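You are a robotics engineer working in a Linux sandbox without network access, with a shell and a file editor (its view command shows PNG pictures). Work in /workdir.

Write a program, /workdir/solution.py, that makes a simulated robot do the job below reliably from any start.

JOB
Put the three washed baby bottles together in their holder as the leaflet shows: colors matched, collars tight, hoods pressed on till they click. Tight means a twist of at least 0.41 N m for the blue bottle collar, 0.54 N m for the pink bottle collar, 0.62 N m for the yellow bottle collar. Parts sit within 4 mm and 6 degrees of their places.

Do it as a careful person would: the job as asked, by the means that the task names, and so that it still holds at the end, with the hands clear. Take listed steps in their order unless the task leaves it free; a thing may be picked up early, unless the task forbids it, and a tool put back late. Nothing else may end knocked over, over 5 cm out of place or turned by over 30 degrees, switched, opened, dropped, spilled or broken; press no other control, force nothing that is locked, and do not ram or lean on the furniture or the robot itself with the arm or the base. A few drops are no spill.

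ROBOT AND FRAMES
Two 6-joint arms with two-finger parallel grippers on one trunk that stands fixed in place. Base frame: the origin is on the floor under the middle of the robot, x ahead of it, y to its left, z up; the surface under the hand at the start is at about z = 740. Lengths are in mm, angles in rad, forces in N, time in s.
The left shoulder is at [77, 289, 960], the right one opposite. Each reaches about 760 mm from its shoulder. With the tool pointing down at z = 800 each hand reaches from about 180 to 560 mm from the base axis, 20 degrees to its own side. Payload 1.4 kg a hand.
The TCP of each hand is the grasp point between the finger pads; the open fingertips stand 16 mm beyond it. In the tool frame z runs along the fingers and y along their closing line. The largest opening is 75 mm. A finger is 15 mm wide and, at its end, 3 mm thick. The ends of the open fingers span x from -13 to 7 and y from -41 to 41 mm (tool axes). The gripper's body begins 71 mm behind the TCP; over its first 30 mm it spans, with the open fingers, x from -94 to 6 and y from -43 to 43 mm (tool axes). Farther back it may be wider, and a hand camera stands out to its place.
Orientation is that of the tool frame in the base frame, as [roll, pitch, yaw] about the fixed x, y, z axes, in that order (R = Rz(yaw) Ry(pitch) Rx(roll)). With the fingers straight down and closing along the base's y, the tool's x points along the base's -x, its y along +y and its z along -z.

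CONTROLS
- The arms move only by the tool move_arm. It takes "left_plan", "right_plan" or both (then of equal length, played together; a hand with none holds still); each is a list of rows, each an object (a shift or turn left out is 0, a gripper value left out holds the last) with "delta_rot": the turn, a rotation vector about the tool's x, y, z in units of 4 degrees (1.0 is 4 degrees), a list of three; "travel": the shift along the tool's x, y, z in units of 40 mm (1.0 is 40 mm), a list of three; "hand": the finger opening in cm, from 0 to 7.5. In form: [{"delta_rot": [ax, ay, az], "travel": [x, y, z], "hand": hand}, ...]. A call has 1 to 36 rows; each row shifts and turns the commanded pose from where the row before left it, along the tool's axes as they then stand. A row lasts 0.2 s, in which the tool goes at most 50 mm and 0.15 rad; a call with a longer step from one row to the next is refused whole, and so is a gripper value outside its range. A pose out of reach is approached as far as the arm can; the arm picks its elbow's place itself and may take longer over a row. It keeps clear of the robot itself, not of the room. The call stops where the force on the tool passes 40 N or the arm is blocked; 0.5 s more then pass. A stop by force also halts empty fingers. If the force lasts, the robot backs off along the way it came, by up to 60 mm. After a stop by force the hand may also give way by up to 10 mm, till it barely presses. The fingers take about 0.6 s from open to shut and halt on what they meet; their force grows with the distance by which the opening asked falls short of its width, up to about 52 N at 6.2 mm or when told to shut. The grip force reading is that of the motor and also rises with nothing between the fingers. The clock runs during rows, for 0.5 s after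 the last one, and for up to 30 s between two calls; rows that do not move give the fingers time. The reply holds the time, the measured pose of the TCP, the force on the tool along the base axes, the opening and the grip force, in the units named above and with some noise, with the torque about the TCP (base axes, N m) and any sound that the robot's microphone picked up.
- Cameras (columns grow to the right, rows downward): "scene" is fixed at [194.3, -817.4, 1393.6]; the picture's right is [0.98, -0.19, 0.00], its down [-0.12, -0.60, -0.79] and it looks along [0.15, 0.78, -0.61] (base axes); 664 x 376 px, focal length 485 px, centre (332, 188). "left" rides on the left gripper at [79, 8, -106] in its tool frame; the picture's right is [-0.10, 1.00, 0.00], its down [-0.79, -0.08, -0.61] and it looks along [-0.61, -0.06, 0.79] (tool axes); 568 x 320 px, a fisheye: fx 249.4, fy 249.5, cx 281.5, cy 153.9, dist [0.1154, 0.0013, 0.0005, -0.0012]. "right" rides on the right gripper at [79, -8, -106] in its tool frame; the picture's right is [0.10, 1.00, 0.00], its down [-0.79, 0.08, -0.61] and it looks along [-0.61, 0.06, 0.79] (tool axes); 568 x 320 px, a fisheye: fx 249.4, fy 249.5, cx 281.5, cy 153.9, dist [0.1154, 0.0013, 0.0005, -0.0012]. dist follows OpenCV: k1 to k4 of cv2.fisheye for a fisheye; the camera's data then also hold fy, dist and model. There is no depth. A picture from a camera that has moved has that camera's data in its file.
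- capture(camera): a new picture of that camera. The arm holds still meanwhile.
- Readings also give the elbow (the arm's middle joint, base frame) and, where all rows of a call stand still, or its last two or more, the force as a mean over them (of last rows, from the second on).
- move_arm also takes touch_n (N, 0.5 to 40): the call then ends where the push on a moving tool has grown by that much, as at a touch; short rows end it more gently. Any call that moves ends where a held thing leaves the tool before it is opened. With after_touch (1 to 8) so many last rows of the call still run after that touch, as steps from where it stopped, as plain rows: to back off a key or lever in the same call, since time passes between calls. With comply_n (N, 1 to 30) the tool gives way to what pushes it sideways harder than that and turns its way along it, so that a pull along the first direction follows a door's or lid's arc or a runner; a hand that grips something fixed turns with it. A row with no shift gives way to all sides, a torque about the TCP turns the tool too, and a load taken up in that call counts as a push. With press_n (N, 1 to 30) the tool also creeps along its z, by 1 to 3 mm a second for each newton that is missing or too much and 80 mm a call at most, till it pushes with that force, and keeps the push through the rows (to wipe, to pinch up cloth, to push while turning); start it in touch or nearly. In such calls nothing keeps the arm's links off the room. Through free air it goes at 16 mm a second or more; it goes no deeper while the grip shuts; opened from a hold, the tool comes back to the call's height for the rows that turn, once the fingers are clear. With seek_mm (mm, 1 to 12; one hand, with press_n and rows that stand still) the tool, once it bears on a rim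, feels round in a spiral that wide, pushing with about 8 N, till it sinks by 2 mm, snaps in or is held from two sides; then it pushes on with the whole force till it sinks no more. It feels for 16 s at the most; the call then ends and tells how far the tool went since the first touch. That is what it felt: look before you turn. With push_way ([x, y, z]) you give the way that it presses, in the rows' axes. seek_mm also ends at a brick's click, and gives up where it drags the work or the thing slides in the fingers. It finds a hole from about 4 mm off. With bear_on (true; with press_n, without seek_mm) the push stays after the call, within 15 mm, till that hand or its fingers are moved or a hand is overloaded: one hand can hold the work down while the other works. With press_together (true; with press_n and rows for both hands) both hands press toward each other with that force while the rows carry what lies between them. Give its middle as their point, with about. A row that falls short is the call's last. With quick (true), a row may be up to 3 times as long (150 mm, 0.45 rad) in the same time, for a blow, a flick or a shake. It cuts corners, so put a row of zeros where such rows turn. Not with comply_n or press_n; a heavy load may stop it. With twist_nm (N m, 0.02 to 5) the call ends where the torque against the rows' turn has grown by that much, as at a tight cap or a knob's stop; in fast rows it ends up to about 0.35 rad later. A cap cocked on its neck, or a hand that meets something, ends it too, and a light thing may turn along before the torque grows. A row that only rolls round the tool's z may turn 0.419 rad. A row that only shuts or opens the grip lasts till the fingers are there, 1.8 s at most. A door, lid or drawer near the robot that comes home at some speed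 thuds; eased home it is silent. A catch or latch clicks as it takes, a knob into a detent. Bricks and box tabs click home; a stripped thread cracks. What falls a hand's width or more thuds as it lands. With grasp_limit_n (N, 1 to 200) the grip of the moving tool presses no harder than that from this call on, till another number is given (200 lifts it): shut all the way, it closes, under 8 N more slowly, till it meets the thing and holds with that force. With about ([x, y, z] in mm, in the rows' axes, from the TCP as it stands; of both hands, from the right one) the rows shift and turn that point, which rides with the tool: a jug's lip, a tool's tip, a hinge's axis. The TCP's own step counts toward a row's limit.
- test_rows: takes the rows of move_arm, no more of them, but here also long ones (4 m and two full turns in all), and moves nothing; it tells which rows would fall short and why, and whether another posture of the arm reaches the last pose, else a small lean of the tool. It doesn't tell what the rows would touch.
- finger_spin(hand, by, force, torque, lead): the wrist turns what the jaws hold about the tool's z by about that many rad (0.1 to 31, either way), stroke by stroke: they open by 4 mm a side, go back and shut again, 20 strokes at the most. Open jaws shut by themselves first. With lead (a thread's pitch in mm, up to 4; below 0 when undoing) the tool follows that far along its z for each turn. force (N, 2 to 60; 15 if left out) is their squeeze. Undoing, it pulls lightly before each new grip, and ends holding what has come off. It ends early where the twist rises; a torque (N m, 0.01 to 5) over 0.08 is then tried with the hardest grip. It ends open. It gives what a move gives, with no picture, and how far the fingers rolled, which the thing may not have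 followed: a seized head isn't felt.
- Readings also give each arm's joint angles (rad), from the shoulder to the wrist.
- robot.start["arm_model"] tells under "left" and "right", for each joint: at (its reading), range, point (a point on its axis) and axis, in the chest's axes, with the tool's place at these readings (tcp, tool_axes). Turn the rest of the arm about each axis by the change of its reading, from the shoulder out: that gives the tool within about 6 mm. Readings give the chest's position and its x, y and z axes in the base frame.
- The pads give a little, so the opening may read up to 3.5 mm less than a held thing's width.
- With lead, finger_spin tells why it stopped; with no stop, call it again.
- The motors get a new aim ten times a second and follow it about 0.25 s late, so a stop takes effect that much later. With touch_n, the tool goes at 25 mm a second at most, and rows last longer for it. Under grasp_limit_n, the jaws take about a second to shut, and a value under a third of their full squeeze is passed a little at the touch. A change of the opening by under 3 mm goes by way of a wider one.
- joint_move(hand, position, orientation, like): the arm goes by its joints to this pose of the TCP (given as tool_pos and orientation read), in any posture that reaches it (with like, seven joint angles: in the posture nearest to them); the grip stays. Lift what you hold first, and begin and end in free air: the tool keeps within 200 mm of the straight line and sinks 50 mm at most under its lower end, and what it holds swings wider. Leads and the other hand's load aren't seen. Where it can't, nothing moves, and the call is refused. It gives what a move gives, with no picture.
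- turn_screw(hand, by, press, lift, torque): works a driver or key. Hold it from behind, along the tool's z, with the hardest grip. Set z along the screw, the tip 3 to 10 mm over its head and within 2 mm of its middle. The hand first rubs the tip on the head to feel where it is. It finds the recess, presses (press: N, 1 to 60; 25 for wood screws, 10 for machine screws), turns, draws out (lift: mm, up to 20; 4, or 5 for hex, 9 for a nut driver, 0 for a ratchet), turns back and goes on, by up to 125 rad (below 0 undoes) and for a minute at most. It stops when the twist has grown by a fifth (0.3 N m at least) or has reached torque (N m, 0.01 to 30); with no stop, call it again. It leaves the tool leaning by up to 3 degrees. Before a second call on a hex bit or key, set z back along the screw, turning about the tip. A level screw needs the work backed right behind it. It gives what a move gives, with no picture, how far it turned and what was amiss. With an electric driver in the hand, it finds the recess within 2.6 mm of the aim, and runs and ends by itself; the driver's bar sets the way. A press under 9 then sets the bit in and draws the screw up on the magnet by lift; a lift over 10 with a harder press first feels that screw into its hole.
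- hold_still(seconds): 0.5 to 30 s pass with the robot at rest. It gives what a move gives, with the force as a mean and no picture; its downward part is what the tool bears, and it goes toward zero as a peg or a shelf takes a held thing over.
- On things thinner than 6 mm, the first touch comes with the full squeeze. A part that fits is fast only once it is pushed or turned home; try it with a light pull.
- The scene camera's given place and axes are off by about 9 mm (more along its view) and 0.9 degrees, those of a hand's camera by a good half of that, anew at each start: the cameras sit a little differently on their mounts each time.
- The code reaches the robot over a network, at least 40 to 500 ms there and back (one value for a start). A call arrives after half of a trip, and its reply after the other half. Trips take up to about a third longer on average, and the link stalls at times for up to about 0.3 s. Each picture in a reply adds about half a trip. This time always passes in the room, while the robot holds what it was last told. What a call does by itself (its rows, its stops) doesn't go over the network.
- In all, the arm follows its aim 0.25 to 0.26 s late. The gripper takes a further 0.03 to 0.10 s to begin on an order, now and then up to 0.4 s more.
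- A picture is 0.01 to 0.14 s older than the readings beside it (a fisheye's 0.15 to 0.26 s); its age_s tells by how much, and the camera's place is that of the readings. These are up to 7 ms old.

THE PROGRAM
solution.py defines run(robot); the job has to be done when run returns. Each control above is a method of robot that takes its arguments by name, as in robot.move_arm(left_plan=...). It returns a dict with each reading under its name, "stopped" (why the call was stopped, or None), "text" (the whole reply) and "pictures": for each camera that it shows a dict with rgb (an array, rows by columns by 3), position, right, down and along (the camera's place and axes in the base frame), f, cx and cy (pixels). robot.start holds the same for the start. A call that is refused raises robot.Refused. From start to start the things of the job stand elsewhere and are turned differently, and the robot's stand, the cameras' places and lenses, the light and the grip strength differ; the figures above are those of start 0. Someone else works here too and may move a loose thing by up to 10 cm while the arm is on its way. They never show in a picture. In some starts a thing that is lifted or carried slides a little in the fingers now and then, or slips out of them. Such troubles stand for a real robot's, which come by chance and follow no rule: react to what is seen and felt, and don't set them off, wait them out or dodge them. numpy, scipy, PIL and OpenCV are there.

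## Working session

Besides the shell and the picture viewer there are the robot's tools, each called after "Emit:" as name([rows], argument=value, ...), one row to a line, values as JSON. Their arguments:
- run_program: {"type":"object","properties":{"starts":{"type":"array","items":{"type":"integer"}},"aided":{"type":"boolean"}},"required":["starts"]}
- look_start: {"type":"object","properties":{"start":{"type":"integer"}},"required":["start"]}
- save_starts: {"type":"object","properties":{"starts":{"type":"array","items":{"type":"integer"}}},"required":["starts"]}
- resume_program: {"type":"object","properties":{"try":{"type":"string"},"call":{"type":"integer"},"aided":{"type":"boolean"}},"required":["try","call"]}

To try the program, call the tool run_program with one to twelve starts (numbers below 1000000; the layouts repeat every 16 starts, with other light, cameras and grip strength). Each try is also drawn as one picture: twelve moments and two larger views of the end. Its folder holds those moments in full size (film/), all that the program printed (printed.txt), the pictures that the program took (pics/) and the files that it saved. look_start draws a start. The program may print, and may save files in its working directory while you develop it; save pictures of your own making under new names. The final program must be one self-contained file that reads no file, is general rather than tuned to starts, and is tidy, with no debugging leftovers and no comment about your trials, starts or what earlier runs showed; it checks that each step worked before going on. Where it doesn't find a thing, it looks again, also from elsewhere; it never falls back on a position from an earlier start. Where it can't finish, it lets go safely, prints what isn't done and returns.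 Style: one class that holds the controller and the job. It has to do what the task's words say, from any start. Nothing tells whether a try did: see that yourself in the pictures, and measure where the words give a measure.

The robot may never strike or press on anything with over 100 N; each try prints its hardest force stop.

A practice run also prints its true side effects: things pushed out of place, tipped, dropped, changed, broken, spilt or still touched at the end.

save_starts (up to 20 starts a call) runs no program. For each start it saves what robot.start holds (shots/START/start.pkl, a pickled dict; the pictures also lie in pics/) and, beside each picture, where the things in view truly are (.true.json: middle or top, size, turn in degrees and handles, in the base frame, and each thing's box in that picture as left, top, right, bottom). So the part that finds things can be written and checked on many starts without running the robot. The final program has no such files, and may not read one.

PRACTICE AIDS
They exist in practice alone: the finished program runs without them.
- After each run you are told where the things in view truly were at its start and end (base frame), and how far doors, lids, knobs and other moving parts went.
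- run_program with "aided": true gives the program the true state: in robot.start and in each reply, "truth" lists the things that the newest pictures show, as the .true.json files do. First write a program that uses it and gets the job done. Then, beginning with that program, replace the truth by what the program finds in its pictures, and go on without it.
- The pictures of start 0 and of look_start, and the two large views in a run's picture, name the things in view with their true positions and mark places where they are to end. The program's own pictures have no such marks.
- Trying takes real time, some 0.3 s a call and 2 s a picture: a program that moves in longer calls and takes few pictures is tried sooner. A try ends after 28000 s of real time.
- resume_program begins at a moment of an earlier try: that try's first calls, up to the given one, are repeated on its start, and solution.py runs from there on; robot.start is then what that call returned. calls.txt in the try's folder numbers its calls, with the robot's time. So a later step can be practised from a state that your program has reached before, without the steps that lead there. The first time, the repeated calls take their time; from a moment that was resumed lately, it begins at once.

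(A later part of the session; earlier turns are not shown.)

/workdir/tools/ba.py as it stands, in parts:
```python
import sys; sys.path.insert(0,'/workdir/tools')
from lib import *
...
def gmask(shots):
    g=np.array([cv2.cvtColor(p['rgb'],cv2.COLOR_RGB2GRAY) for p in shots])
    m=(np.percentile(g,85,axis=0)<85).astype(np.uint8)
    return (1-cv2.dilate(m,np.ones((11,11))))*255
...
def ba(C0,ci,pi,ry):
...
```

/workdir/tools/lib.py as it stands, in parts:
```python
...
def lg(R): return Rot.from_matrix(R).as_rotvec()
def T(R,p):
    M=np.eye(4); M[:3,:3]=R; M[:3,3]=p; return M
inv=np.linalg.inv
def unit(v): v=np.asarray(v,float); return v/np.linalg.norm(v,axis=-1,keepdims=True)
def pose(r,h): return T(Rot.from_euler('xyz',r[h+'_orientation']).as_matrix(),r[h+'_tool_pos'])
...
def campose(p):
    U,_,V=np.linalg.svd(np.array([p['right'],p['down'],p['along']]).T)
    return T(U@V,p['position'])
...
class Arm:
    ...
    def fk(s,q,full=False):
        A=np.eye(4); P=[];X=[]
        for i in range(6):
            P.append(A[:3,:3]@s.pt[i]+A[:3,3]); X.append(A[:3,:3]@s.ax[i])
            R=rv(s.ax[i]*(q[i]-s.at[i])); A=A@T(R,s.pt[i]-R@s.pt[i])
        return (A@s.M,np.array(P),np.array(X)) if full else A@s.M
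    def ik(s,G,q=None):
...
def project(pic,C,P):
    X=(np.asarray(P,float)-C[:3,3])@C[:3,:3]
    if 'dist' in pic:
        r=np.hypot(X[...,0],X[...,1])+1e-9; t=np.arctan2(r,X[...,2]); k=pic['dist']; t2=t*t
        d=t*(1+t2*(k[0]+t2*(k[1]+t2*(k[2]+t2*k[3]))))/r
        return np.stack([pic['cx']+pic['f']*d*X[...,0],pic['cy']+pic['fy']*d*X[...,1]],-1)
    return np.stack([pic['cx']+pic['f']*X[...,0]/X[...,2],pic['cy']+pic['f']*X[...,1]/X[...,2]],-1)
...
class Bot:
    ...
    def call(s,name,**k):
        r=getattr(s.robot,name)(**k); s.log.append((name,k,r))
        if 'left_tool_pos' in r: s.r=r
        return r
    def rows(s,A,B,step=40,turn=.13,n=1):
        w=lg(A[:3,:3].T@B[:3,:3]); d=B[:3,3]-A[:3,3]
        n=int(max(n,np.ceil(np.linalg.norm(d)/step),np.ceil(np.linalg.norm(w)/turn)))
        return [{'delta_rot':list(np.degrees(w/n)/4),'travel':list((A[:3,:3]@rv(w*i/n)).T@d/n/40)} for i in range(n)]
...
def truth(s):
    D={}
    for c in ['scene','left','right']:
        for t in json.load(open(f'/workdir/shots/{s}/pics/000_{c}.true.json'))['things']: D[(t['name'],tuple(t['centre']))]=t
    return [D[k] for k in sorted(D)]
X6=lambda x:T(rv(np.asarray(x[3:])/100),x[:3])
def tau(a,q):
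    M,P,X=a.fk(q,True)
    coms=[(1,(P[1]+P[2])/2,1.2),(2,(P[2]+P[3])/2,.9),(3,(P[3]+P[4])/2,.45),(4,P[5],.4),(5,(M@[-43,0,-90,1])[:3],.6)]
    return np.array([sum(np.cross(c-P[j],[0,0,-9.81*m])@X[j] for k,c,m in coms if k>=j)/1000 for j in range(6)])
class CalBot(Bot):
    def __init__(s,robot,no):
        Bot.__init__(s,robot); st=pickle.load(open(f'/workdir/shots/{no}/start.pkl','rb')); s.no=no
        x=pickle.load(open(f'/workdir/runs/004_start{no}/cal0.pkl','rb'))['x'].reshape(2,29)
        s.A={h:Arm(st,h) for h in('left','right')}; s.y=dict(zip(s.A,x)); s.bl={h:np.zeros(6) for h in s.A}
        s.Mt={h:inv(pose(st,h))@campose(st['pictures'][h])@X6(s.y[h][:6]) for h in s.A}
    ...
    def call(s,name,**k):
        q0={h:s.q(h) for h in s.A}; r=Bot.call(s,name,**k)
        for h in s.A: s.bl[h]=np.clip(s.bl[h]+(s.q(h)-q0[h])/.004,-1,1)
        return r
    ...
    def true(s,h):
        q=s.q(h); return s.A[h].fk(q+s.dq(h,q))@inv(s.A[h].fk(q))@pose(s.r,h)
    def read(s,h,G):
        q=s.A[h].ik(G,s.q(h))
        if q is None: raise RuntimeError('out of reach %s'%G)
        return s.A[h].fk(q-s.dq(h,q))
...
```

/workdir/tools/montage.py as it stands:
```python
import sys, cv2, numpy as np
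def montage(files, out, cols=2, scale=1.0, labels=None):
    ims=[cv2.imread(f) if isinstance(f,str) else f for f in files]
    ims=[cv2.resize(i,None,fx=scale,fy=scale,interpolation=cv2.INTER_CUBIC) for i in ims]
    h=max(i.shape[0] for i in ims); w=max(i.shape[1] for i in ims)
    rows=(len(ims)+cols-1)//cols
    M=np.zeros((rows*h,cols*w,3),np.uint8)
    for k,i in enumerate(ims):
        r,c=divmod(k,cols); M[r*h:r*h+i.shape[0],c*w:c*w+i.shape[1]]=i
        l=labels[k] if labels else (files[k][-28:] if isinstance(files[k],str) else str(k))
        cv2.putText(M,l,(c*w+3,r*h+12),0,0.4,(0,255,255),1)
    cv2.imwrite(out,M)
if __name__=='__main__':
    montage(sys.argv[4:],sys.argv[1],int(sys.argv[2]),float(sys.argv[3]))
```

View /workdir/view/a.png

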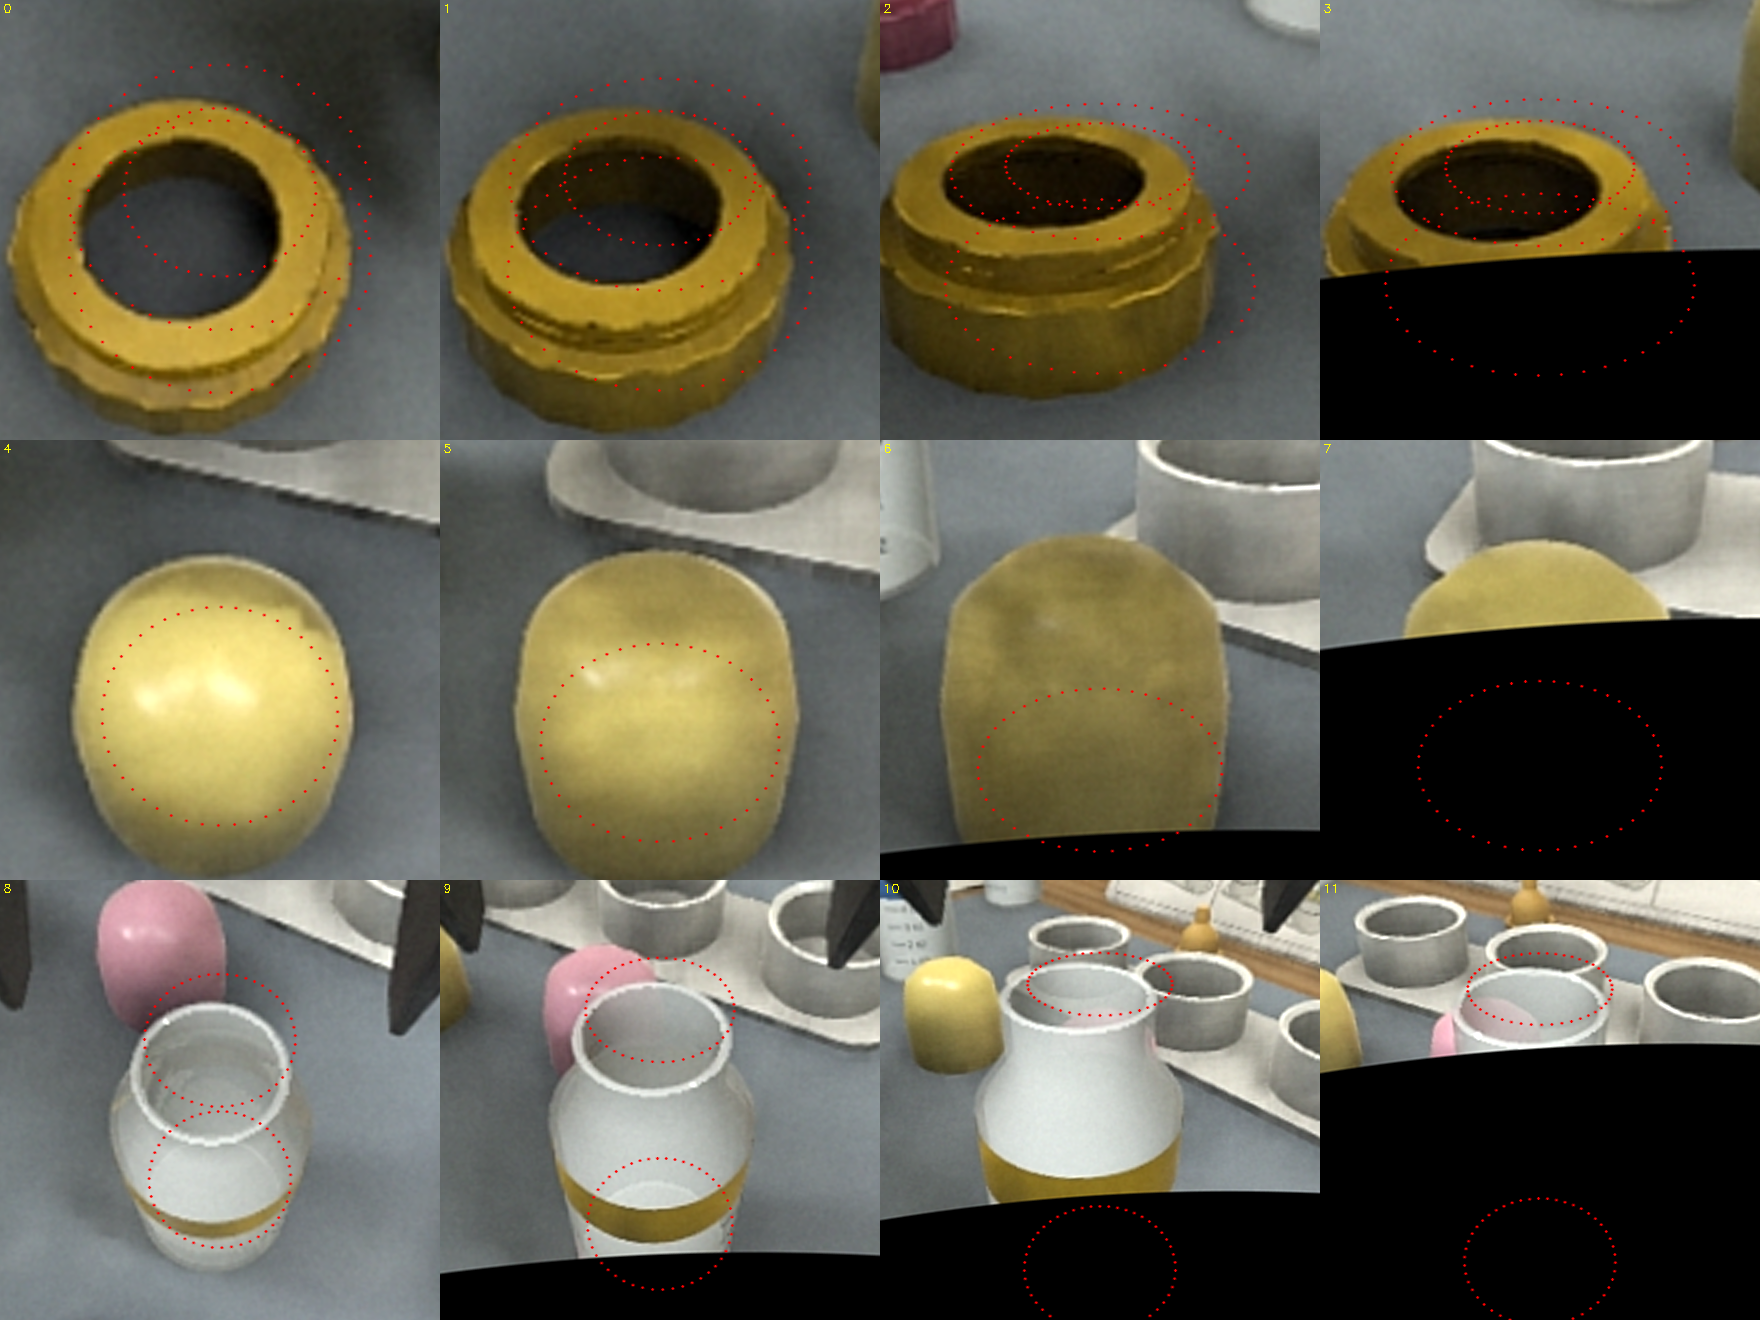

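View /workdir/view/b.png

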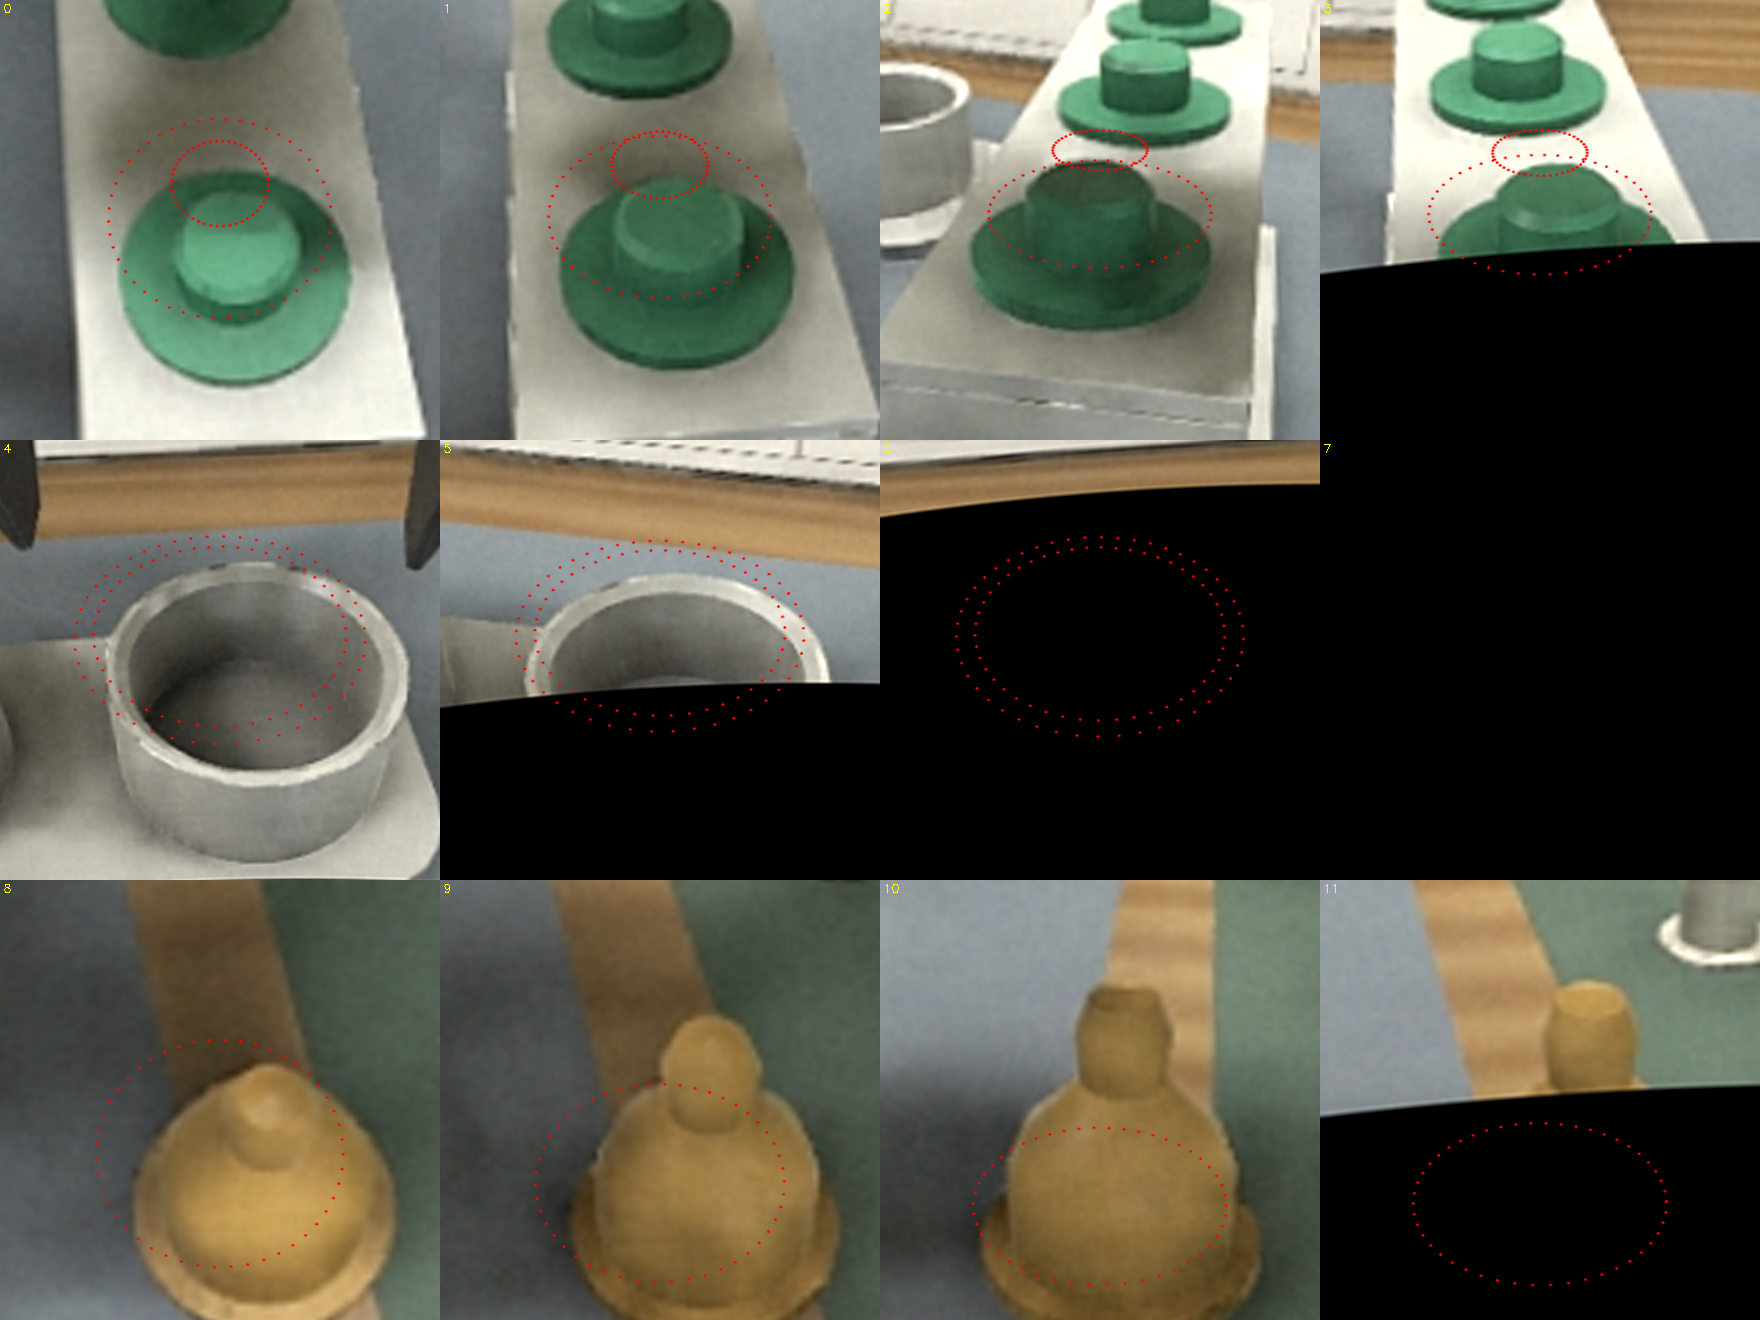

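```bash
cd /workdir; cat > tools/fit.py <<'E'
import sys; sys.path.insert(0,'/workdir/tools')
from lib import *
from scipy.ndimage import map_coordinates, gaussian_filter1d
PROF={
 'collar':[(20,0),(24.2,0),(24.2,13),(21,13),(21,20),(14,20),(14,18),(20,18)],
 'hood':[(0,0),(23.5,0),(24,22),(23,36),(16,44),(8,47.3),(0,48)],
 'bottle':[(0,0),(26,0),(26,78),(23,85),(17,93),(17,105),(15,105),(15,93),(0,93)],
 'vent':[(0,0),(3.5,0),(3.5,63),(17,63),(17,65.5),(9,65.5),(9,75),(0,75)],
 'nipple':[(0,0),(17,0),(17,2.5),(13.5,2.5),(13,12),(11,18),(4.5,24),(4.5,27),(5.3,32),(4,37),(0,37)],
 'cup':[(0,0),(31,0),(31,36),(27.5,36),(27.5,4),(0,4)],
}
RINGS={'bottle':[(26.05,55),(26.05,70)]}
def outline(prof,eye,rings=(),step=3.,crease=True):
    """edge points of a solid of revolution seen from eye (its own frame): points, tangents, outward normals, profile index, kind"""
    V=np.array(prof,float); D=np.roll(V,-1,0)-V; L=np.linalg.norm(D,axis=1); N=np.c_[D[:,1],-D[:,0]]/L[:,None]
    rho=np.hypot(*eye[:2]); pc=np.arctan2(eye[1],eye[0]); out=[]
    for k,(r,z) in enumerate(V):
        if r>0:
            n=int(2*np.pi*r/step)+4; a=(np.arange(n)+.5)*2*np.pi/n
            f=[N[j,0]*(rho*np.cos(a)-r)+N[j,1]*(eye[2]-z)>0 for j in(k-1,k)]
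            convex=D[k-1,0]*D[k,1]-D[k-1,1]*D[k,0]>0
            sil=(f[0]^f[1])&convex; cr=f[0]&f[1]&(N[k-1]@N[k]<.6)&crease; m=N[k-1]+N[k]
            out+=[(r,z,x,0,0,*m,k,0,int(c)) for x,s,c in zip(a,sil,cr) if s or c]
        if abs(N[k,0])>1e-6 and r+V[(k+1)%len(V),0]>0 and N[k,0]>0:
            c=(N[k,0]*r+N[k,1]*(z-eye[2]))/(N[k,0]*rho)
            if abs(c)<1:
                n=int(L[k]/step*np.sqrt(1-c*c)+.7)
                out+=[(*(V[k]+D[k]*t),s*np.arccos(c),*D[k]/L[k],*N[k],k,t,0) for t in (np.arange(n)+.5)/max(n,1) for s in(1,-1)]
    for j,(r,z) in enumerate(rings):
        out+=[(r,z,x,0,0,0,1,-1-j,0,2) for x in np.arange(-1.5,1.51,step/r) if rho*np.cos(x)>r*1.6]
    o=np.array(out); c,s=np.cos(o[:,2]+pc),np.sin(o[:,2]+pc); lift=lambda r,z:np.c_[r*c,r*s,z]
    P=lift(o[:,0],o[:,1]); t=lift(o[:,3],o[:,4]); circ=(o[:,3]==0)&(o[:,4]==0); t[circ]=np.c_[-s,c,0*s][circ]
    ok=~hidden(prof,P+.35*unit(lift(o[:,5],o[:,6])),eye)
    return P[ok],t[ok],lift(o[:,5],o[:,6])[ok],o[ok,7].astype(int),o[ok,8],o[ok,9].astype(int),np.c_[c,s][ok]
_lut={}
def hidden(prof,P,eye):
    key=tuple(map(tuple,prof))
    if key not in _lut:
        m=np.zeros((480,160),np.uint8); cv2.fillPoly(m,[np.int32(np.array(prof)*4*16+[0,64])],1,8,4); _lut[key]=m
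    X=P[:,None]+unit(eye-P)[:,None]*np.r_[1:10:1.,10:110:2.5][:,None]
    return _lut[key][np.clip(np.rint(X[...,2]*4+4).astype(int),0,479),np.minimum(np.rint(np.hypot(X[...,0],X[...,1])*4).astype(int),159)].any(1)
def prep(p):
    if 'im' not in p: p['im']=np.sqrt(p['rgb'].astype(np.float32)/255)
    return p['im']
def edges(p,uv,n,w):
    s=np.arange(-w-2,w+2.1,.5); t=np.c_[-n[:,1],n[:,0]]
    G=(uv[:,None]+n[:,None]*s[:,None]); im=prep(p)
    v=sum(cv2.remap(im,*np.moveaxis((G+k*t[:,None]).astype(np.float32),-1,0),cv2.INTER_LINEAR,borderMode=cv2.BORDER_REPLICATE) for k in(-1,0,1))/3
    g=gaussian_filter1d(v,1.2,axis=1,order=1)*2; l=g.mean(2,keepdims=True); g=np.sqrt(l[...,0]**2+6*((g-l)**2).sum(2))
    pk=np.zeros_like(g); pk[:,4:-4]=g[:,4:-4]*(g[:,4:-4]>=g[:,3:-5])*(g[:,4:-4]>g[:,5:-3])
    i=np.clip((np.sqrt(pk)*np.exp(-.5*(s/w)**2)).argmax(1),1,len(s)-2); a=np.arange(len(i)); y0,y1,y2=g[a,i-1],g[a,i],g[a,i+1]
    return s[i]+.25*(y0-y2)/np.minimum(y0-2*y1+y2,-1e-6),pk[a,i]
def measure(p,C,kind,pos,w,prof=None,rings=None,mask=None,crease=False):
    prof=PROF[kind] if prof is None else prof
    P,t,m,k,fr,ty,cs=outline(prof,C[:3,3]-pos,RINGS.get(kind,()) if rings is None else rings,crease=crease); P=P+pos
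    uv=project(p,C,P); d=unit(project(p,C,P+.1*t)-uv); n=np.c_[d[:,1],-d[:,0]]
    n*=np.sign(((project(p,C,P+.1*m)-uv)*n).sum(1))[:,None]
    ok=(uv>4).all(1)&(uv<[563,315]).all(1)&((P-C[:3,3])@C[:3,2]>20)
    if mask is not None: ok[ok]=mask[uv[ok,1].astype(int),uv[ok,0].astype(int)]>0
    if ok.sum()<8: return None
    P,uv,n=P[ok],uv[ok],n[ok]; r,g=edges(p,uv,n,w)
    Jp=np.stack([((project(p,C,P+.1*e)-uv)*n).sum(1)*10 for e in np.eye(3)],1)
    return dict(r=r,g=g,J=Jp,uv=uv,n=n,k=k[ok],fr=fr[ok],ty=ty[ok],cs=cs[ok],P=P)
def fitpos(views,kind,pos,sig=(20,20,20),ws=(8,6,4,3,2,2),**kw):
    p0=np.array(pos,float); pos=p0.copy()
    for w in ws:
        M=[m for p,C,mask in views for m in [measure(p,C,kind,pos,w,mask=mask,**kw)] if m]
        if not M: return pos,0,0
        r,g,Jp=[np.concatenate([m[a] for m in M]) for a in('r','g','J')]; d=np.zeros(3); S=np.diag(1/np.square(sig))
        for it in range(5):
            W=np.minimum(g/.02,1)/(1+((r-Jp@d)/(w/4))**2)
            d=np.linalg.solve(Jp.T@(Jp*W[:,None])+S,Jp.T@(r*W)+S@(p0-pos))
        pos+=d
    return pos,len(r),np.mean((abs(r-Jp@d)<.7)&(g>.01))
def things(no):
    out=[]
    for t in truth(no):
        k=[k for k in('collar','hood','baby','vent','nipple','holder') if k in t['name']][0]; p=np.array([*t['centre'][:2],t['foot_top_z'][0]])
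        if k=='holder':
            a=np.radians(t['yaw']); out+=[('cup',p+j*88*np.array([np.cos(a),np.sin(a),0]),'cup') for j in(-1,0,1)]
        else: out.append(('bottle' if k=='baby' else k,p,t['name']))
    return out
E
cat > /tmp/d.py <<'E'
import sys; sys.path.insert(0,'/workdir/tools')
from fit import *
from ba import gmask
for no in (0,5):
    d=f'runs/004_start{no}'; B=pickle.load(open(d+'/ba.pkl','rb')); S=B['S']; C=B['C']
    M={h:gmask([p for p in S if p['cam']==h]) for h in('left','right')}
    V=[(p,c,M[p['cam']]) for p,c in zip(S,C) if p['tag']!='small']
    th=things(no); X=np.array([t[1] for t in th]); Y=X.copy()
    for rnd in range(3):
        q=[]
        for i,(k,P,name) in enumerate(th):
            Y[i],n,f=fitpos([v for v in V if np.linalg.norm(v[1][:3,3]-P)<480],k,Y[i],ws=(12,12,8,8,6,4,3,2) if rnd==0 else (4,3,2,2)); q.append(f)
        q=np.array(q); use=np.array([t[0] in('collar','hood','nipple','bottle') for t in th])&(q>=np.median(q)*.75); Z=Y.copy()
        a,b=X[use]-X[use].mean(0),Y[use]-Y[use].mean(0); R=Rot.align_vectors(b,a)[0].as_matrix(); s=np.sqrt((b**2).sum()/(a**2).sum())
        Y=s*(X-X[use].mean(0))@R.T+Y[use].mean(0)
    print(no,'scale BA/true',s,'rot',np.degrees(lg(R)),'shift',Y.mean(0)-X.mean(0))
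    for t,z,y,f in zip(th,Z,Y,q): print('  %-22s'%t[2],z-y,round(f,2))
    Ct=C.copy(); Ct[:,:3,:3]=R.T@C[:,:3,:3]; Ct[:,:3,3]=(C[:,:3,3]-Y.mean(0))@R/s+X.mean(0)
    pickle.dump(Ct,open(d+'/Ctrue.pkl','wb'))
E
time python3 /tmp/d.py
```

```text
0 scale BA/true 0.9792212070269299 rot [-0.17 -0.67 -0.93] shift [-4.52 -3.6   4.4 ]
  blue baby bottle       [-0.38 -0.65  0.95] 0.41
  blue bottle collar     [ 0.39 -0.02 -0.27] 0.85
  blue bottle hood       [ 0.42  1.28 -0.34] 0.77
  cup                    [-0.29  0.44 -0.44] 0.63
  cup                    [-0.38  0.41 -0.71] 0.63
  cup                    [-0.5   0.43 -1.03] 0.64
  bottle nipple          [-1.12 -0.06 -0.26] 0.76
  bottle nipple          [ 0.06  0.15 -0.11] 0.76
  bottle nipple          [-0.12 -0.3   0.9 ] 0.81
  bottle vent            [-0.51 -0.28 -3.32] 0.64
  bottle vent            [-0.59  0.58 -3.18] 0.63
  bottle vent            [-0.19  0.44 -3.16] 0.59
  pink baby bottle       [ 1.58  0.26 -1.19] 0.53
  pink bottle collar     [-0.51  0.02  0.51] 0.84
  pink bottle hood       [-0.31 -0.51 -0.09] 0.84
  yellow baby bottle     [-0.18 -0.41  1.33] 0.41
  yellow bottle collar   [ 0.1  -0.52  0.51] 0.74
  yellow bottle hood     [-0.49 -0.29  0.35] 0.89
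5 scale BA/true 0.974583556311693 rot [-0.07 -1.49 -0.7 ] shift [ 0.3  -2.75 10.85]
  blue baby bottle       [-1.42  1.17 -0.24] 0.4
  blue bottle collar     [-0.25 -0.25  0.05] 0.85
  blue bottle hood       [-0.32  0.51 -0.2 ] 0.79
  cup                    [-1.02 -0.11 -1.15] 0.59
  cup                    [-0.85  0.05 -0.89] 0.61
  cup                    [-0.61  0.22 -0.78] 0.62
  bottle nipple          [ 0.01 -0.17  0.09] 0.72
  bottle nipple          [ 0.25 -0.18  0.2 ] 0.78
  bottle nipple          [0.26 0.58 0.14] 0.77
  bottle vent            [-1.1   0.1  -2.81] 0.51
  bottle vent            [-0.81  0.74 -3.13] 0.54
  bottle vent            [-0.81  0.35 -3.  ] 0.55
  pink baby bottle       [ 0.77  0.91 -2.26] 0.5
  pink bottle collar     [ 0.33 -0.05 -0.22] 0.88
  pink bottle hood       [ 0.04 -0.18 -0.05] 0.89
  yellow baby bottle     [-0.72  0.35 -0.59] 0.46
  yellow bottle collar   [-0.5  -0.3  -0.17] 0.79
  yellow bottle hood     [0.17 0.04 0.15] 0.84
real	1m3.919s
user	1m3.343s
sys	0m0.584s
```

```bash
cd /workdir; cat > /tmp/b.py <<'E'
import sys; sys.path.insert(0,'/workdir/tools')
from lib import *
d=sys.argv[1]
B=pickle.load(open(d+'/ba.pkl','rb')); S=B['S']; C=pickle.load(open(d+'/Ctrue.pkl','rb')); st=B['start']
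H=['left','right']; A={h:Arm(st,h) for h in H}
Q=np.array([np.array(p['read'][p['cam']+'_joint angles'])[J] for p in S]); TA=np.array([tau(A[p['cam']],q) for p,q in zip(S,Q)])
K=[inv(A[p['cam']].fk(q))@campose(p) for p,q in zip(S,Q)]
bl=np.zeros_like(Q)
for i in range(1,len(Q)): bl[i]=np.clip(bl[i-1]+(Q[i]-Q[i-1])/.004,-1,1)
F={'o':np.ones_like(Q),'t':TA,'b':bl,'g':Q-Q.mean(0),'s':np.tanh(TA/.03)}
for mode in sys.argv[2:]:
  for h in H:
    I=[i for i,p in enumerate(S) if p['cam']==h and i not in(60,61)]; md=[m for m in mode if m in F]; per=6+6*len(md); b0=A[h].pt[0]
    def res(y):
        out=[]
        for i in I:
            dq=sum(y[6+6*k:12+6*k]*F[t][i] for k,t in enumerate(md))
            M=T(np.eye(3),b0)@X6(y[-6:])@T(np.eye(3),-b0)@A[h].fk(Q[i]+dq/100)@K[i]@X6(y[:6]); c=C[i]
            out.append(np.r_[c[:3,3]-M[:3,3],200*lg(c[:3,:3]@M[:3,:3].T)])
        return np.r_[np.ravel(out),y*np.r_[[.05]*3,[.8]*3,[.05]*(per-6),[.1 if 'P' in mode else 100]*3,[.1 if 'R' in mode else 100]*2,100]]
    x=np.zeros(per+6)
    for it in range(3):
        r=res(x); Jm=np.array([(res(x+1e-3*v)-r)/1e-3 for v in np.eye(len(x))]).T
        x=y=x-np.linalg.lstsq(Jm,r,rcond=None)[0]
    e=res(x)[:6*len(I)].reshape(-1,6); print(mode,h,'rms',e.std(0)*[1,1,1,.286,.286,.286],'base',x[-6:]*[1,1,1,.573,.573,.573],'mount',y[:6]*[1,1,1,.573,.573,.573])
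    print('    ',*['%s %s'%(t,y[6+6*k:12+6*k]*.573) for k,t in enumerate(md)])
E
for n in 0 5; do python3 /tmp/b.py runs/004_start$n otb otbR otbRP; done
```

```text
otb left rms [0.56 0.75 1.17 0.2  0.18 0.13] base [ 0. -0. -0.  0. -0.  0.] mount [ 3.09  1.23 -6.38  0.21  0.31  0.18]
     o [-0.19  0.56 -4.04  1.35 -0.12 -1.54] t [-0.   -0.02  0.73 -0.5   0.12 -0.7 ] b [-0.21  0.03  0.05  0.   -0.06 -0.09]
otb right rms [0.64 2.03 1.14 0.31 0.19 0.18] base [ 0.  0. -0.  0.  0. -0.] mount [-2.73  5.01  3.75  0.26  0.62  0.34]
     o [-0.25  1.42 -6.58  1.32  1.39 -1.87] t [-0.   -0.06  1.16 -0.65 -0.72 -1.96] b [-0.31 -0.01  0.08  0.07 -0.01 -0.06]
otbR left rms [0.39 0.79 0.83 0.11 0.18 0.1 ] base [ 0.   -0.   -0.    0.47 -0.46  0.  ] mount [ 3.82  1.68 -6.44  0.12  0.25  0.2 ]
     o [-0.41  0.68 -4.13  1.34 -0.7  -1.47] t [ 0.   -0.01  0.76 -0.56  0.07 -0.12] b [-0.21 -0.02  0.02  0.   -0.07 -0.06]
otbR right rms [0.63 1.88 1.11 0.38 0.18 0.17] base [ 0.    0.   -0.   -0.07  0.41 -0.  ] mount [-2.66  5.04  3.54  0.31  0.6   0.34]
     o [-0.18  0.91 -6.35  1.28  1.5  -1.84] t [-0.   -0.05  1.13 -0.63 -0.92 -1.58] b [-0.3  -0.02  0.08  0.07  0.02 -0.07]
otbRP left rms [0.23 0.26 0.6  0.06 0.06 0.06] base [ 4.96 -0.96 -3.99  0.23 -1.04  0.  ] mount [ 3.55  1.84 -6.6  -0.3   0.32  0.3 ]
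     o [-0.23  0.21 -1.89  2.05 -0.77 -1.28] t [-0.    0.05  0.36 -0.17  1.34 -0.31] b [-0.16 -0.03  0.01 -0.01 -0.09 -0.04]
otbRP right rms [0.25 0.4  0.5  0.07 0.09 0.08] base [10.59  0.98 -6.07  0.17 -0.58  0.  ] mount [-1.98  4.48  2.81 -0.07  0.21  0.17]
     o [ 0.3  -0.43  0.35  2.15  1.1  -1.49] t [-0.    0.05 -0.05  0.55  0.67  0.44] b [-0.13 -0.03  0.02  0.   -0.05 -0.04]
otb left rms [0.7  0.52 0.86 0.19 0.12 0.09] base [-0. -0. -0.  0. -0. -0.] mount [-2.75 -2.86 -7.36  0.1   0.23  0.28]
     o [ 0.01 -0.04 -1.92 -0.02 -0.32 -3.08] t [-0.    0.02  0.37 -0.01  0.91  0.26] b [-0.17  0.01 -0.   -0.03 -0.06 -0.06]
otb right rms [1.62 4.93 2.   0.5  0.35 0.43] base [ 0.01  0.   -0.   -0.    0.   -0.  ] mount [1.04 2.19 2.54 0.49 0.67 0.9 ]
     o [ -1.58   3.53 -12.86   4.01  -0.34  -3.3 ] t [ 0.   -0.16  2.14 -1.41 -1.95 -4.38] b [-0.55 -0.    0.13  0.13 -0.04 -0.06]
otbR left rms [0.52 0.32 0.48 0.05 0.1  0.07] base [ 0.   -0.   -0.    0.33 -0.75  0.  ] mount [-2.23 -2.49 -7.33 -0.03  0.24  0.21]
     o [-0.21  0.5  -1.84 -0.03 -0.92 -3.1 ] t [-0.    0.02  0.36 -0.04  0.99  0.44] b [-0.18 -0.02 -0.01 -0.02 -0.07 -0.04]
otbR right rms [1.59 4.29 2.05 0.75 0.34 0.38] base [ 0.01  0.   -0.   -0.39  1.37 -0.  ] mount [0.96 2.33 1.82 0.57 0.65 0.87]
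     o [ -1.42   1.96 -11.43   3.87  -0.16  -3.17] t [ 0.   -0.15  1.9  -1.26 -2.53 -3.35] b [-0.48 -0.01  0.13  0.14  0.02 -0.07]
otbRP left rms [0.25 0.26 0.44 0.05 0.05 0.05] base [ 1.32 -2.12 -1.88  0.09 -0.95  0.  ] mount [-2.26 -2.03 -7.81 -0.19  0.2   0.15]
     o [-0.3   0.32 -0.77  0.17 -0.77 -3.26] t [0.   0.04 0.19 0.1  1.28 0.24] b [-0.15 -0.02 -0.02 -0.02 -0.08 -0.04]
otbRP right rms [0.3  0.34 0.56 0.06 0.08 0.09] base [22.8  -1.67 -6.47 -0.18 -0.6   0.  ] mount [ 1.5  -0.45  0.59 -0.17  0.08  0.06]
     o [ 0.   -0.59  1.71  4.69 -1.16 -1.54] t [ 0.    0.05 -0.24  0.87  1.07 -0.65] b [-0.13 -0.04  0.01 -0.03 -0.03 -0.03]
```

```bash
cd /workdir
cat > /tmp/b.py <<'E'
import sys; sys.path.insert(0,'/workdir/tools')
from lib import *
d=sys.argv[1]
B=pickle.load(open(d+'/ba.pkl','rb')); S=B['S']; C=pickle.load(open(d+'/Ctrue.pkl','rb')); st=B['start']
H=['left','right']; A={h:Arm(st,h) for h in H}
Q=np.array([np.array(p['read'][p['cam']+'_joint angles'])[J] for p in S]); TA=np.array([tau(A[p['cam']],q) for p,q in zip(S,Q)])
K=[inv(A[p['cam']].fk(q))@campose(p) for p,q in zip(S,Q)]
bl=np.zeros_like(Q)
for i in range(1,len(Q)): bl[i]=np.clip(bl[i-1]+(Q[i]-Q[i-1])/.004,-1,1)
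out={}
for h in H:
    I=[i for i,p in enumerate(S) if p['cam']==h and i not in(60,61)]; b0=A[h].pt[0]
    base=lambda y:T(np.eye(3),b0)@X6(y[-6:])@T(np.eye(3),-b0)
    def res(y):
        out=[]
        for i in I:
            M=base(y)@A[h].fk(Q[i]+(y[6:12]+y[12:18]*TA[i]+y[18:24]*bl[i])/100)@K[i]@X6(y[:6]); c=C[i]
            out.append(np.r_[c[:3,3]-M[:3,3],200*lg(c[:3,:3]@M[:3,:3].T)])
        return np.r_[np.ravel(out),(y-np.r_[[0]*12,0,.09,.07,.7,1.7,0,[0]*12])*np.r_[[.05]*3,[.8]*3,[.05]*6,[5,5,10,1,1,5],[.5]*6,[.03]*3,[.2]*2,100]]
    x=np.zeros(30)
    for it in range(3):
        r=res(x); Jm=np.array([(res(x+1e-3*v)-r)/1e-3 for v in np.eye(len(x))]).T
        x=y=x-np.linalg.lstsq(Jm,r,rcond=None)[0]
    e=res(x)[:6*len(I)].reshape(-1,6); print(h,'rms',e.std(0)*[1,1,1,.286,.286,.286],'base',x[-6:]*[1,1,1,.573,.573,.573],'mount',y[:6]*[1,1,1,.573,.573,.573],y[6:24]*.573)
    out[h]=(x,base(x)); print((inv(pose(st,h))@campose(st['pictures'][h])@X6(y[:6]))[:3,3])
pickle.dump(out,open(d+'/cal.pkl','wb'))
E
for n in 0 5; do python3 /tmp/b.py runs/004_start$n; done
python3 - <<'E'
s=open('/workdir/tools/lib.py').read()
s=s.replace("x=pickle.load(open(f'/workdir/runs/004_start{no}/cal0.pkl','rb'))['x'].reshape(2,29)","c=pickle.load(open(f'/workdir/runs/004_start{no}/cal.pkl','rb')); x=[c[h][0] for h in('left','right')]; s.B={h:c[h][1] for h in c}")
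s=s.replace("q=s.q(h); return s.A[h].fk(q+s.dq(h,q))","q=s.q(h); return s.B[h]@s.A[h].fk(q+s.dq(h,q))")
s=s.replace("q=s.A[h].ik(G,s.q(h))","q=s.A[h].ik(inv(s.B[h])@G,s.q(h))")
s+='''
def recal(D,no):
    class R: start=D['start']
    b=CalBot(R,no); it=iter(D['shots'])
    for n,k,r in D['log'][1:]:
        setattr(R,n,lambda **kw:r); b.call(n)
        if n=='capture':
            p=next(it)
            if p['cam']!='scene': p['tool']=b.true(p['cam']); p['C']=p['tool']@b.Mt[p['cam']]; p['tools']={h:b.true(h) for h in b.A}
    return b
'''
open('/workdir/tools/lib.py','w').write(s)
E
cat > /tmp/a.py <<'E'
import sys; sys.path.insert(0,'/workdir/tools')
from fit import *
from montage import montage
from ba import gmask
from scipy.optimize import least_squares
D=pickle.load(open('runs/005_start0/log.pkl','rb')); recal(D,0)
SETS=[]
for no in (0,5):
    d=f'runs/004_start{no}'; B=pickle.load(open(d+'/ba.pkl','rb')); C=pickle.load(open(d+'/Ctrue.pkl','rb')); S=B['S']
    M={h:gmask([p for p in S if p['cam']==h]) for h in('left','right')}
    V=[(p,c,M[p['cam']]) for p,c in zip(S,C) if p['tag']!='small']
    SETS.append((things(no),V,False))
    if no==0: SETS.append((things(no),[(p,p['C'],M['right']) for p in D['shots']],True))
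for kind in sys.argv[1:]:
    prof=np.array(PROF[kind],float); rings=np.array(RINGS.get(kind,np.zeros((0,2))),float); P0=np.r_[prof,rings].ravel(); x=P0.copy(); n=len(prof)
    items=[]
    for th,V,close in SETS:
        for k,P,name in th:
            if k==kind:
                v=[w for w in V if np.linalg.norm(w[1][:3,3]-P)<(260 if close else 360)]
                items+=[[[w],P.copy(),P,1.2] for w in v] if close else [[v,P.copy(),P,.4]]
    for w in(3,3,2,2,1.5,1.5):
        X=x.reshape(-1,2); pf=[tuple(a) for a in X[:n]]; rg=[tuple(a) for a in X[n:]]; rows=[];rs=[];ws=[]
        for j,(v,pos,P,sg) in enumerate(items):
            for p,C,mask in v:
                m=measure(p,C,kind,pos,w,pf,rg,mask,crease=True)
                if not m: continue
                A=np.zeros((len(m['r']),len(x)+3*len(items))); a=np.arange(len(A)); g=np.c_[(m['J'][:,:2]*m['cs']).sum(1),m['J'][:,2]]
                k0=np.where(m['k']<0,n-1-m['k'],m['k']); k1=np.where(m['k']<0,k0,(k0+1)%n)
                for c in(0,1): A[a,2*k0+c]+=g[:,c]*(1-m['fr']); A[a,2*k1+c]+=g[:,c]*m['fr']
                A[:,len(x)+3*j:][:,:3]=m['J']; rows.append(A.astype(np.float32)); rs.append(m['r']); ws.append(np.minimum(m['g']/.03,1)**2*np.where(m['ty']==1,.3,1)*(1 if sg>1 else .3))
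        A=np.vstack(rows); r=np.concatenate(rs); W=np.concatenate(ws)/(1+(r/(w/3))**2)
        pw=np.r_[np.where(P0==0,1e4,1.),np.repeat([30/i[3]**2 for i in items],3)]; pr=np.r_[P0-x,np.ravel([i[2]-i[1] for i in items])]
        d=np.linalg.solve(A.T@(A*W[:,None])+np.diag(pw),A.T@(r*W)+pw*pr); x+=d[:len(x)]
        for j,i in enumerate(items): i[1]+=d[len(x)+3*j:][:3]
    print(kind,[tuple(float(round(c,1)) for c in a) for a in x.reshape(-1,2)],np.median(abs(r)))
    print('   close-up offsets',np.mean([i[1]-i[2] for i in items if i[3]>1],0),np.std([i[1]-i[2] for i in items if i[3]>1],0))
    ims=[]
    for v,pos,P,sg in sorted([i for i in items if i[3]>1],key=lambda i:np.linalg.norm(i[0][0][1][:3,3]-i[2])):
        p,C,mask=v[0]; m=measure(p,C,kind,pos,2,pf,rg,mask,crease=True)
        if not m or len(m['r'])<40: continue
        c=m['uv'].mean(0); half=np.ptp(m['uv'],axis=0).max()*.6; s=190/half
        im=cv2.warpAffine(p['rgb'][...,::-1].copy(),np.array([[s,0,190-s*c[0]],[0,s,190-s*c[1]]]),(380,380),flags=cv2.INTER_CUBIC)
        for u in (m['uv']-c)*s+190: cv2.circle(im,(int(u[0]*8),int(u[1]*8)),8,(0,0,255),-1,cv2.LINE_AA,3)
        ims.append(im[::-1,::-1])
    montage(ims[:5],f'view/p_{kind}.png',5)
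E
time python3 /tmp/a.py collar hood bottle vent nipple cup; python3 tools/montage.py view/a.png 1 1 view/p_{collar,hood,bottle,vent,nipple,cup}.png
```

```text
left rms [0.24 0.27 0.64 0.07 0.06 0.06] base [ 5.21 -1.04 -4.91  0.21 -1.05  0.  ] mount [ 3.55  2.08 -6.91 -0.3   0.32  0.32] [-0.23  0.18 -0.42  2.04 -0.77 -1.27  0.    0.05  0.07  0.06  1.14 -0.   -0.16 -0.01  0.02 -0.01 -0.1  -0.04]
[  80.46   11.2  -113.2 ]
right rms [0.25 0.4  0.5  0.07 0.09 0.08] base [10.56  0.96 -6.05  0.18 -0.59  0.  ] mount [-1.98  4.43  2.92 -0.08  0.21  0.16] [ 0.29 -0.44 -0.07  2.2   1.09 -1.49 -0.    0.05  0.03  0.49  0.82  0.   -0.13 -0.03  0.02  0.   -0.05 -0.04]
[  75.1    -8.98 -106.15]
left rms [0.25 0.26 0.46 0.05 0.05 0.05] base [ 1.43 -2.16 -2.32  0.09 -0.95  0.  ] mount [-2.27 -1.88 -7.99 -0.17  0.2   0.15] [-0.3   0.29 -0.07  0.14 -0.77 -3.26 -0.    0.04  0.05  0.21  1.09  0.   -0.15 -0.01 -0.01 -0.02 -0.09 -0.04]
[  86.79    6.65 -111.73]
right rms [0.32 0.34 0.59 0.07 0.08 0.09] base [22.58 -1.74 -6.24 -0.17 -0.59 -0.  ] mount [ 1.58 -0.52  0.84 -0.14  0.07  0.06] [-0.02 -0.64  0.36  4.76 -1.17 -1.57 -0.    0.06  0.01  0.68  1.06 -0.   -0.13 -0.04  0.01 -0.03 -0.03 -0.03]
[  79.22   -6.95 -105.1 ]
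collar [(20.0, 0.0), (24.4, -0.0), (25.0, 13.1), (20.4, 12.8), (21.6, 19.6), (13.9, 19.7), (14.6, 19.0), (20.0, 18.0)] 0.3991992026567459
   close-up offsets [-0.01 -0.02 -0.05] [0.12 0.15 0.23]
hood [(0.0, 0.0), (24.5, -0.0), (24.7, 23.1), (21.8, 39.3), (15.4, 45.1), (8.2, 47.4), (0.0, 48.0)] 0.33149921894073486
   close-up offsets [-0.01  0.04 -0.05] [0.11 0.24 0.11]
bottle [(0.0, 0.0), (25.4, 0.0), (26.1, 76.9), (21.8, 84.3), (17.4, 93.2), (17.4, 104.5), (15.6, 104.6), (14.9, 92.7), (0.0, 93.0), (25.7, 54.7), (25.5, 72.1)] 0.5888887569308281
   close-up offsets [-0.   -0.   -0.04] [0.26 0.15 0.17]
vent [(0.0, 0.0), (3.8, 0.0), (3.7, 63.0), (17.2, 62.5), (17.2, 64.0), (8.8, 64.5), (8.6, 74.2), (-0.0, 75.3)] 0.559828158468008
   close-up offsets [0.01 0.06 0.  ] [0.15 0.14 0.1 ]
nipple [(0.0, 0.0), (17.1, 0.0), (17.5, 1.7), (13.6, 3.0), (14.0, 12.0), (11.7, 18.0), (4.1, 24.1), (5.2, 26.8), (5.4, 31.7), (4.1, 35.9), (0.0, 37.0)] 0.39573759958148
   close-up offsets [ 0.02  0.09 -0.03] [0.18 0.13 0.11]
cup [(0.0, 0.0), (30.0, 0.0), (31.4, 35.6), (26.7, 33.8), (27.8, 5.2), (0.0, 4.0)] 0.3912178911268711
   close-up offsets [ 0.    0.11 -0.02] [0.18 0.18 0.22]
real	0m19.293s
user	0m22.195s
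sys	0m0.819s
```

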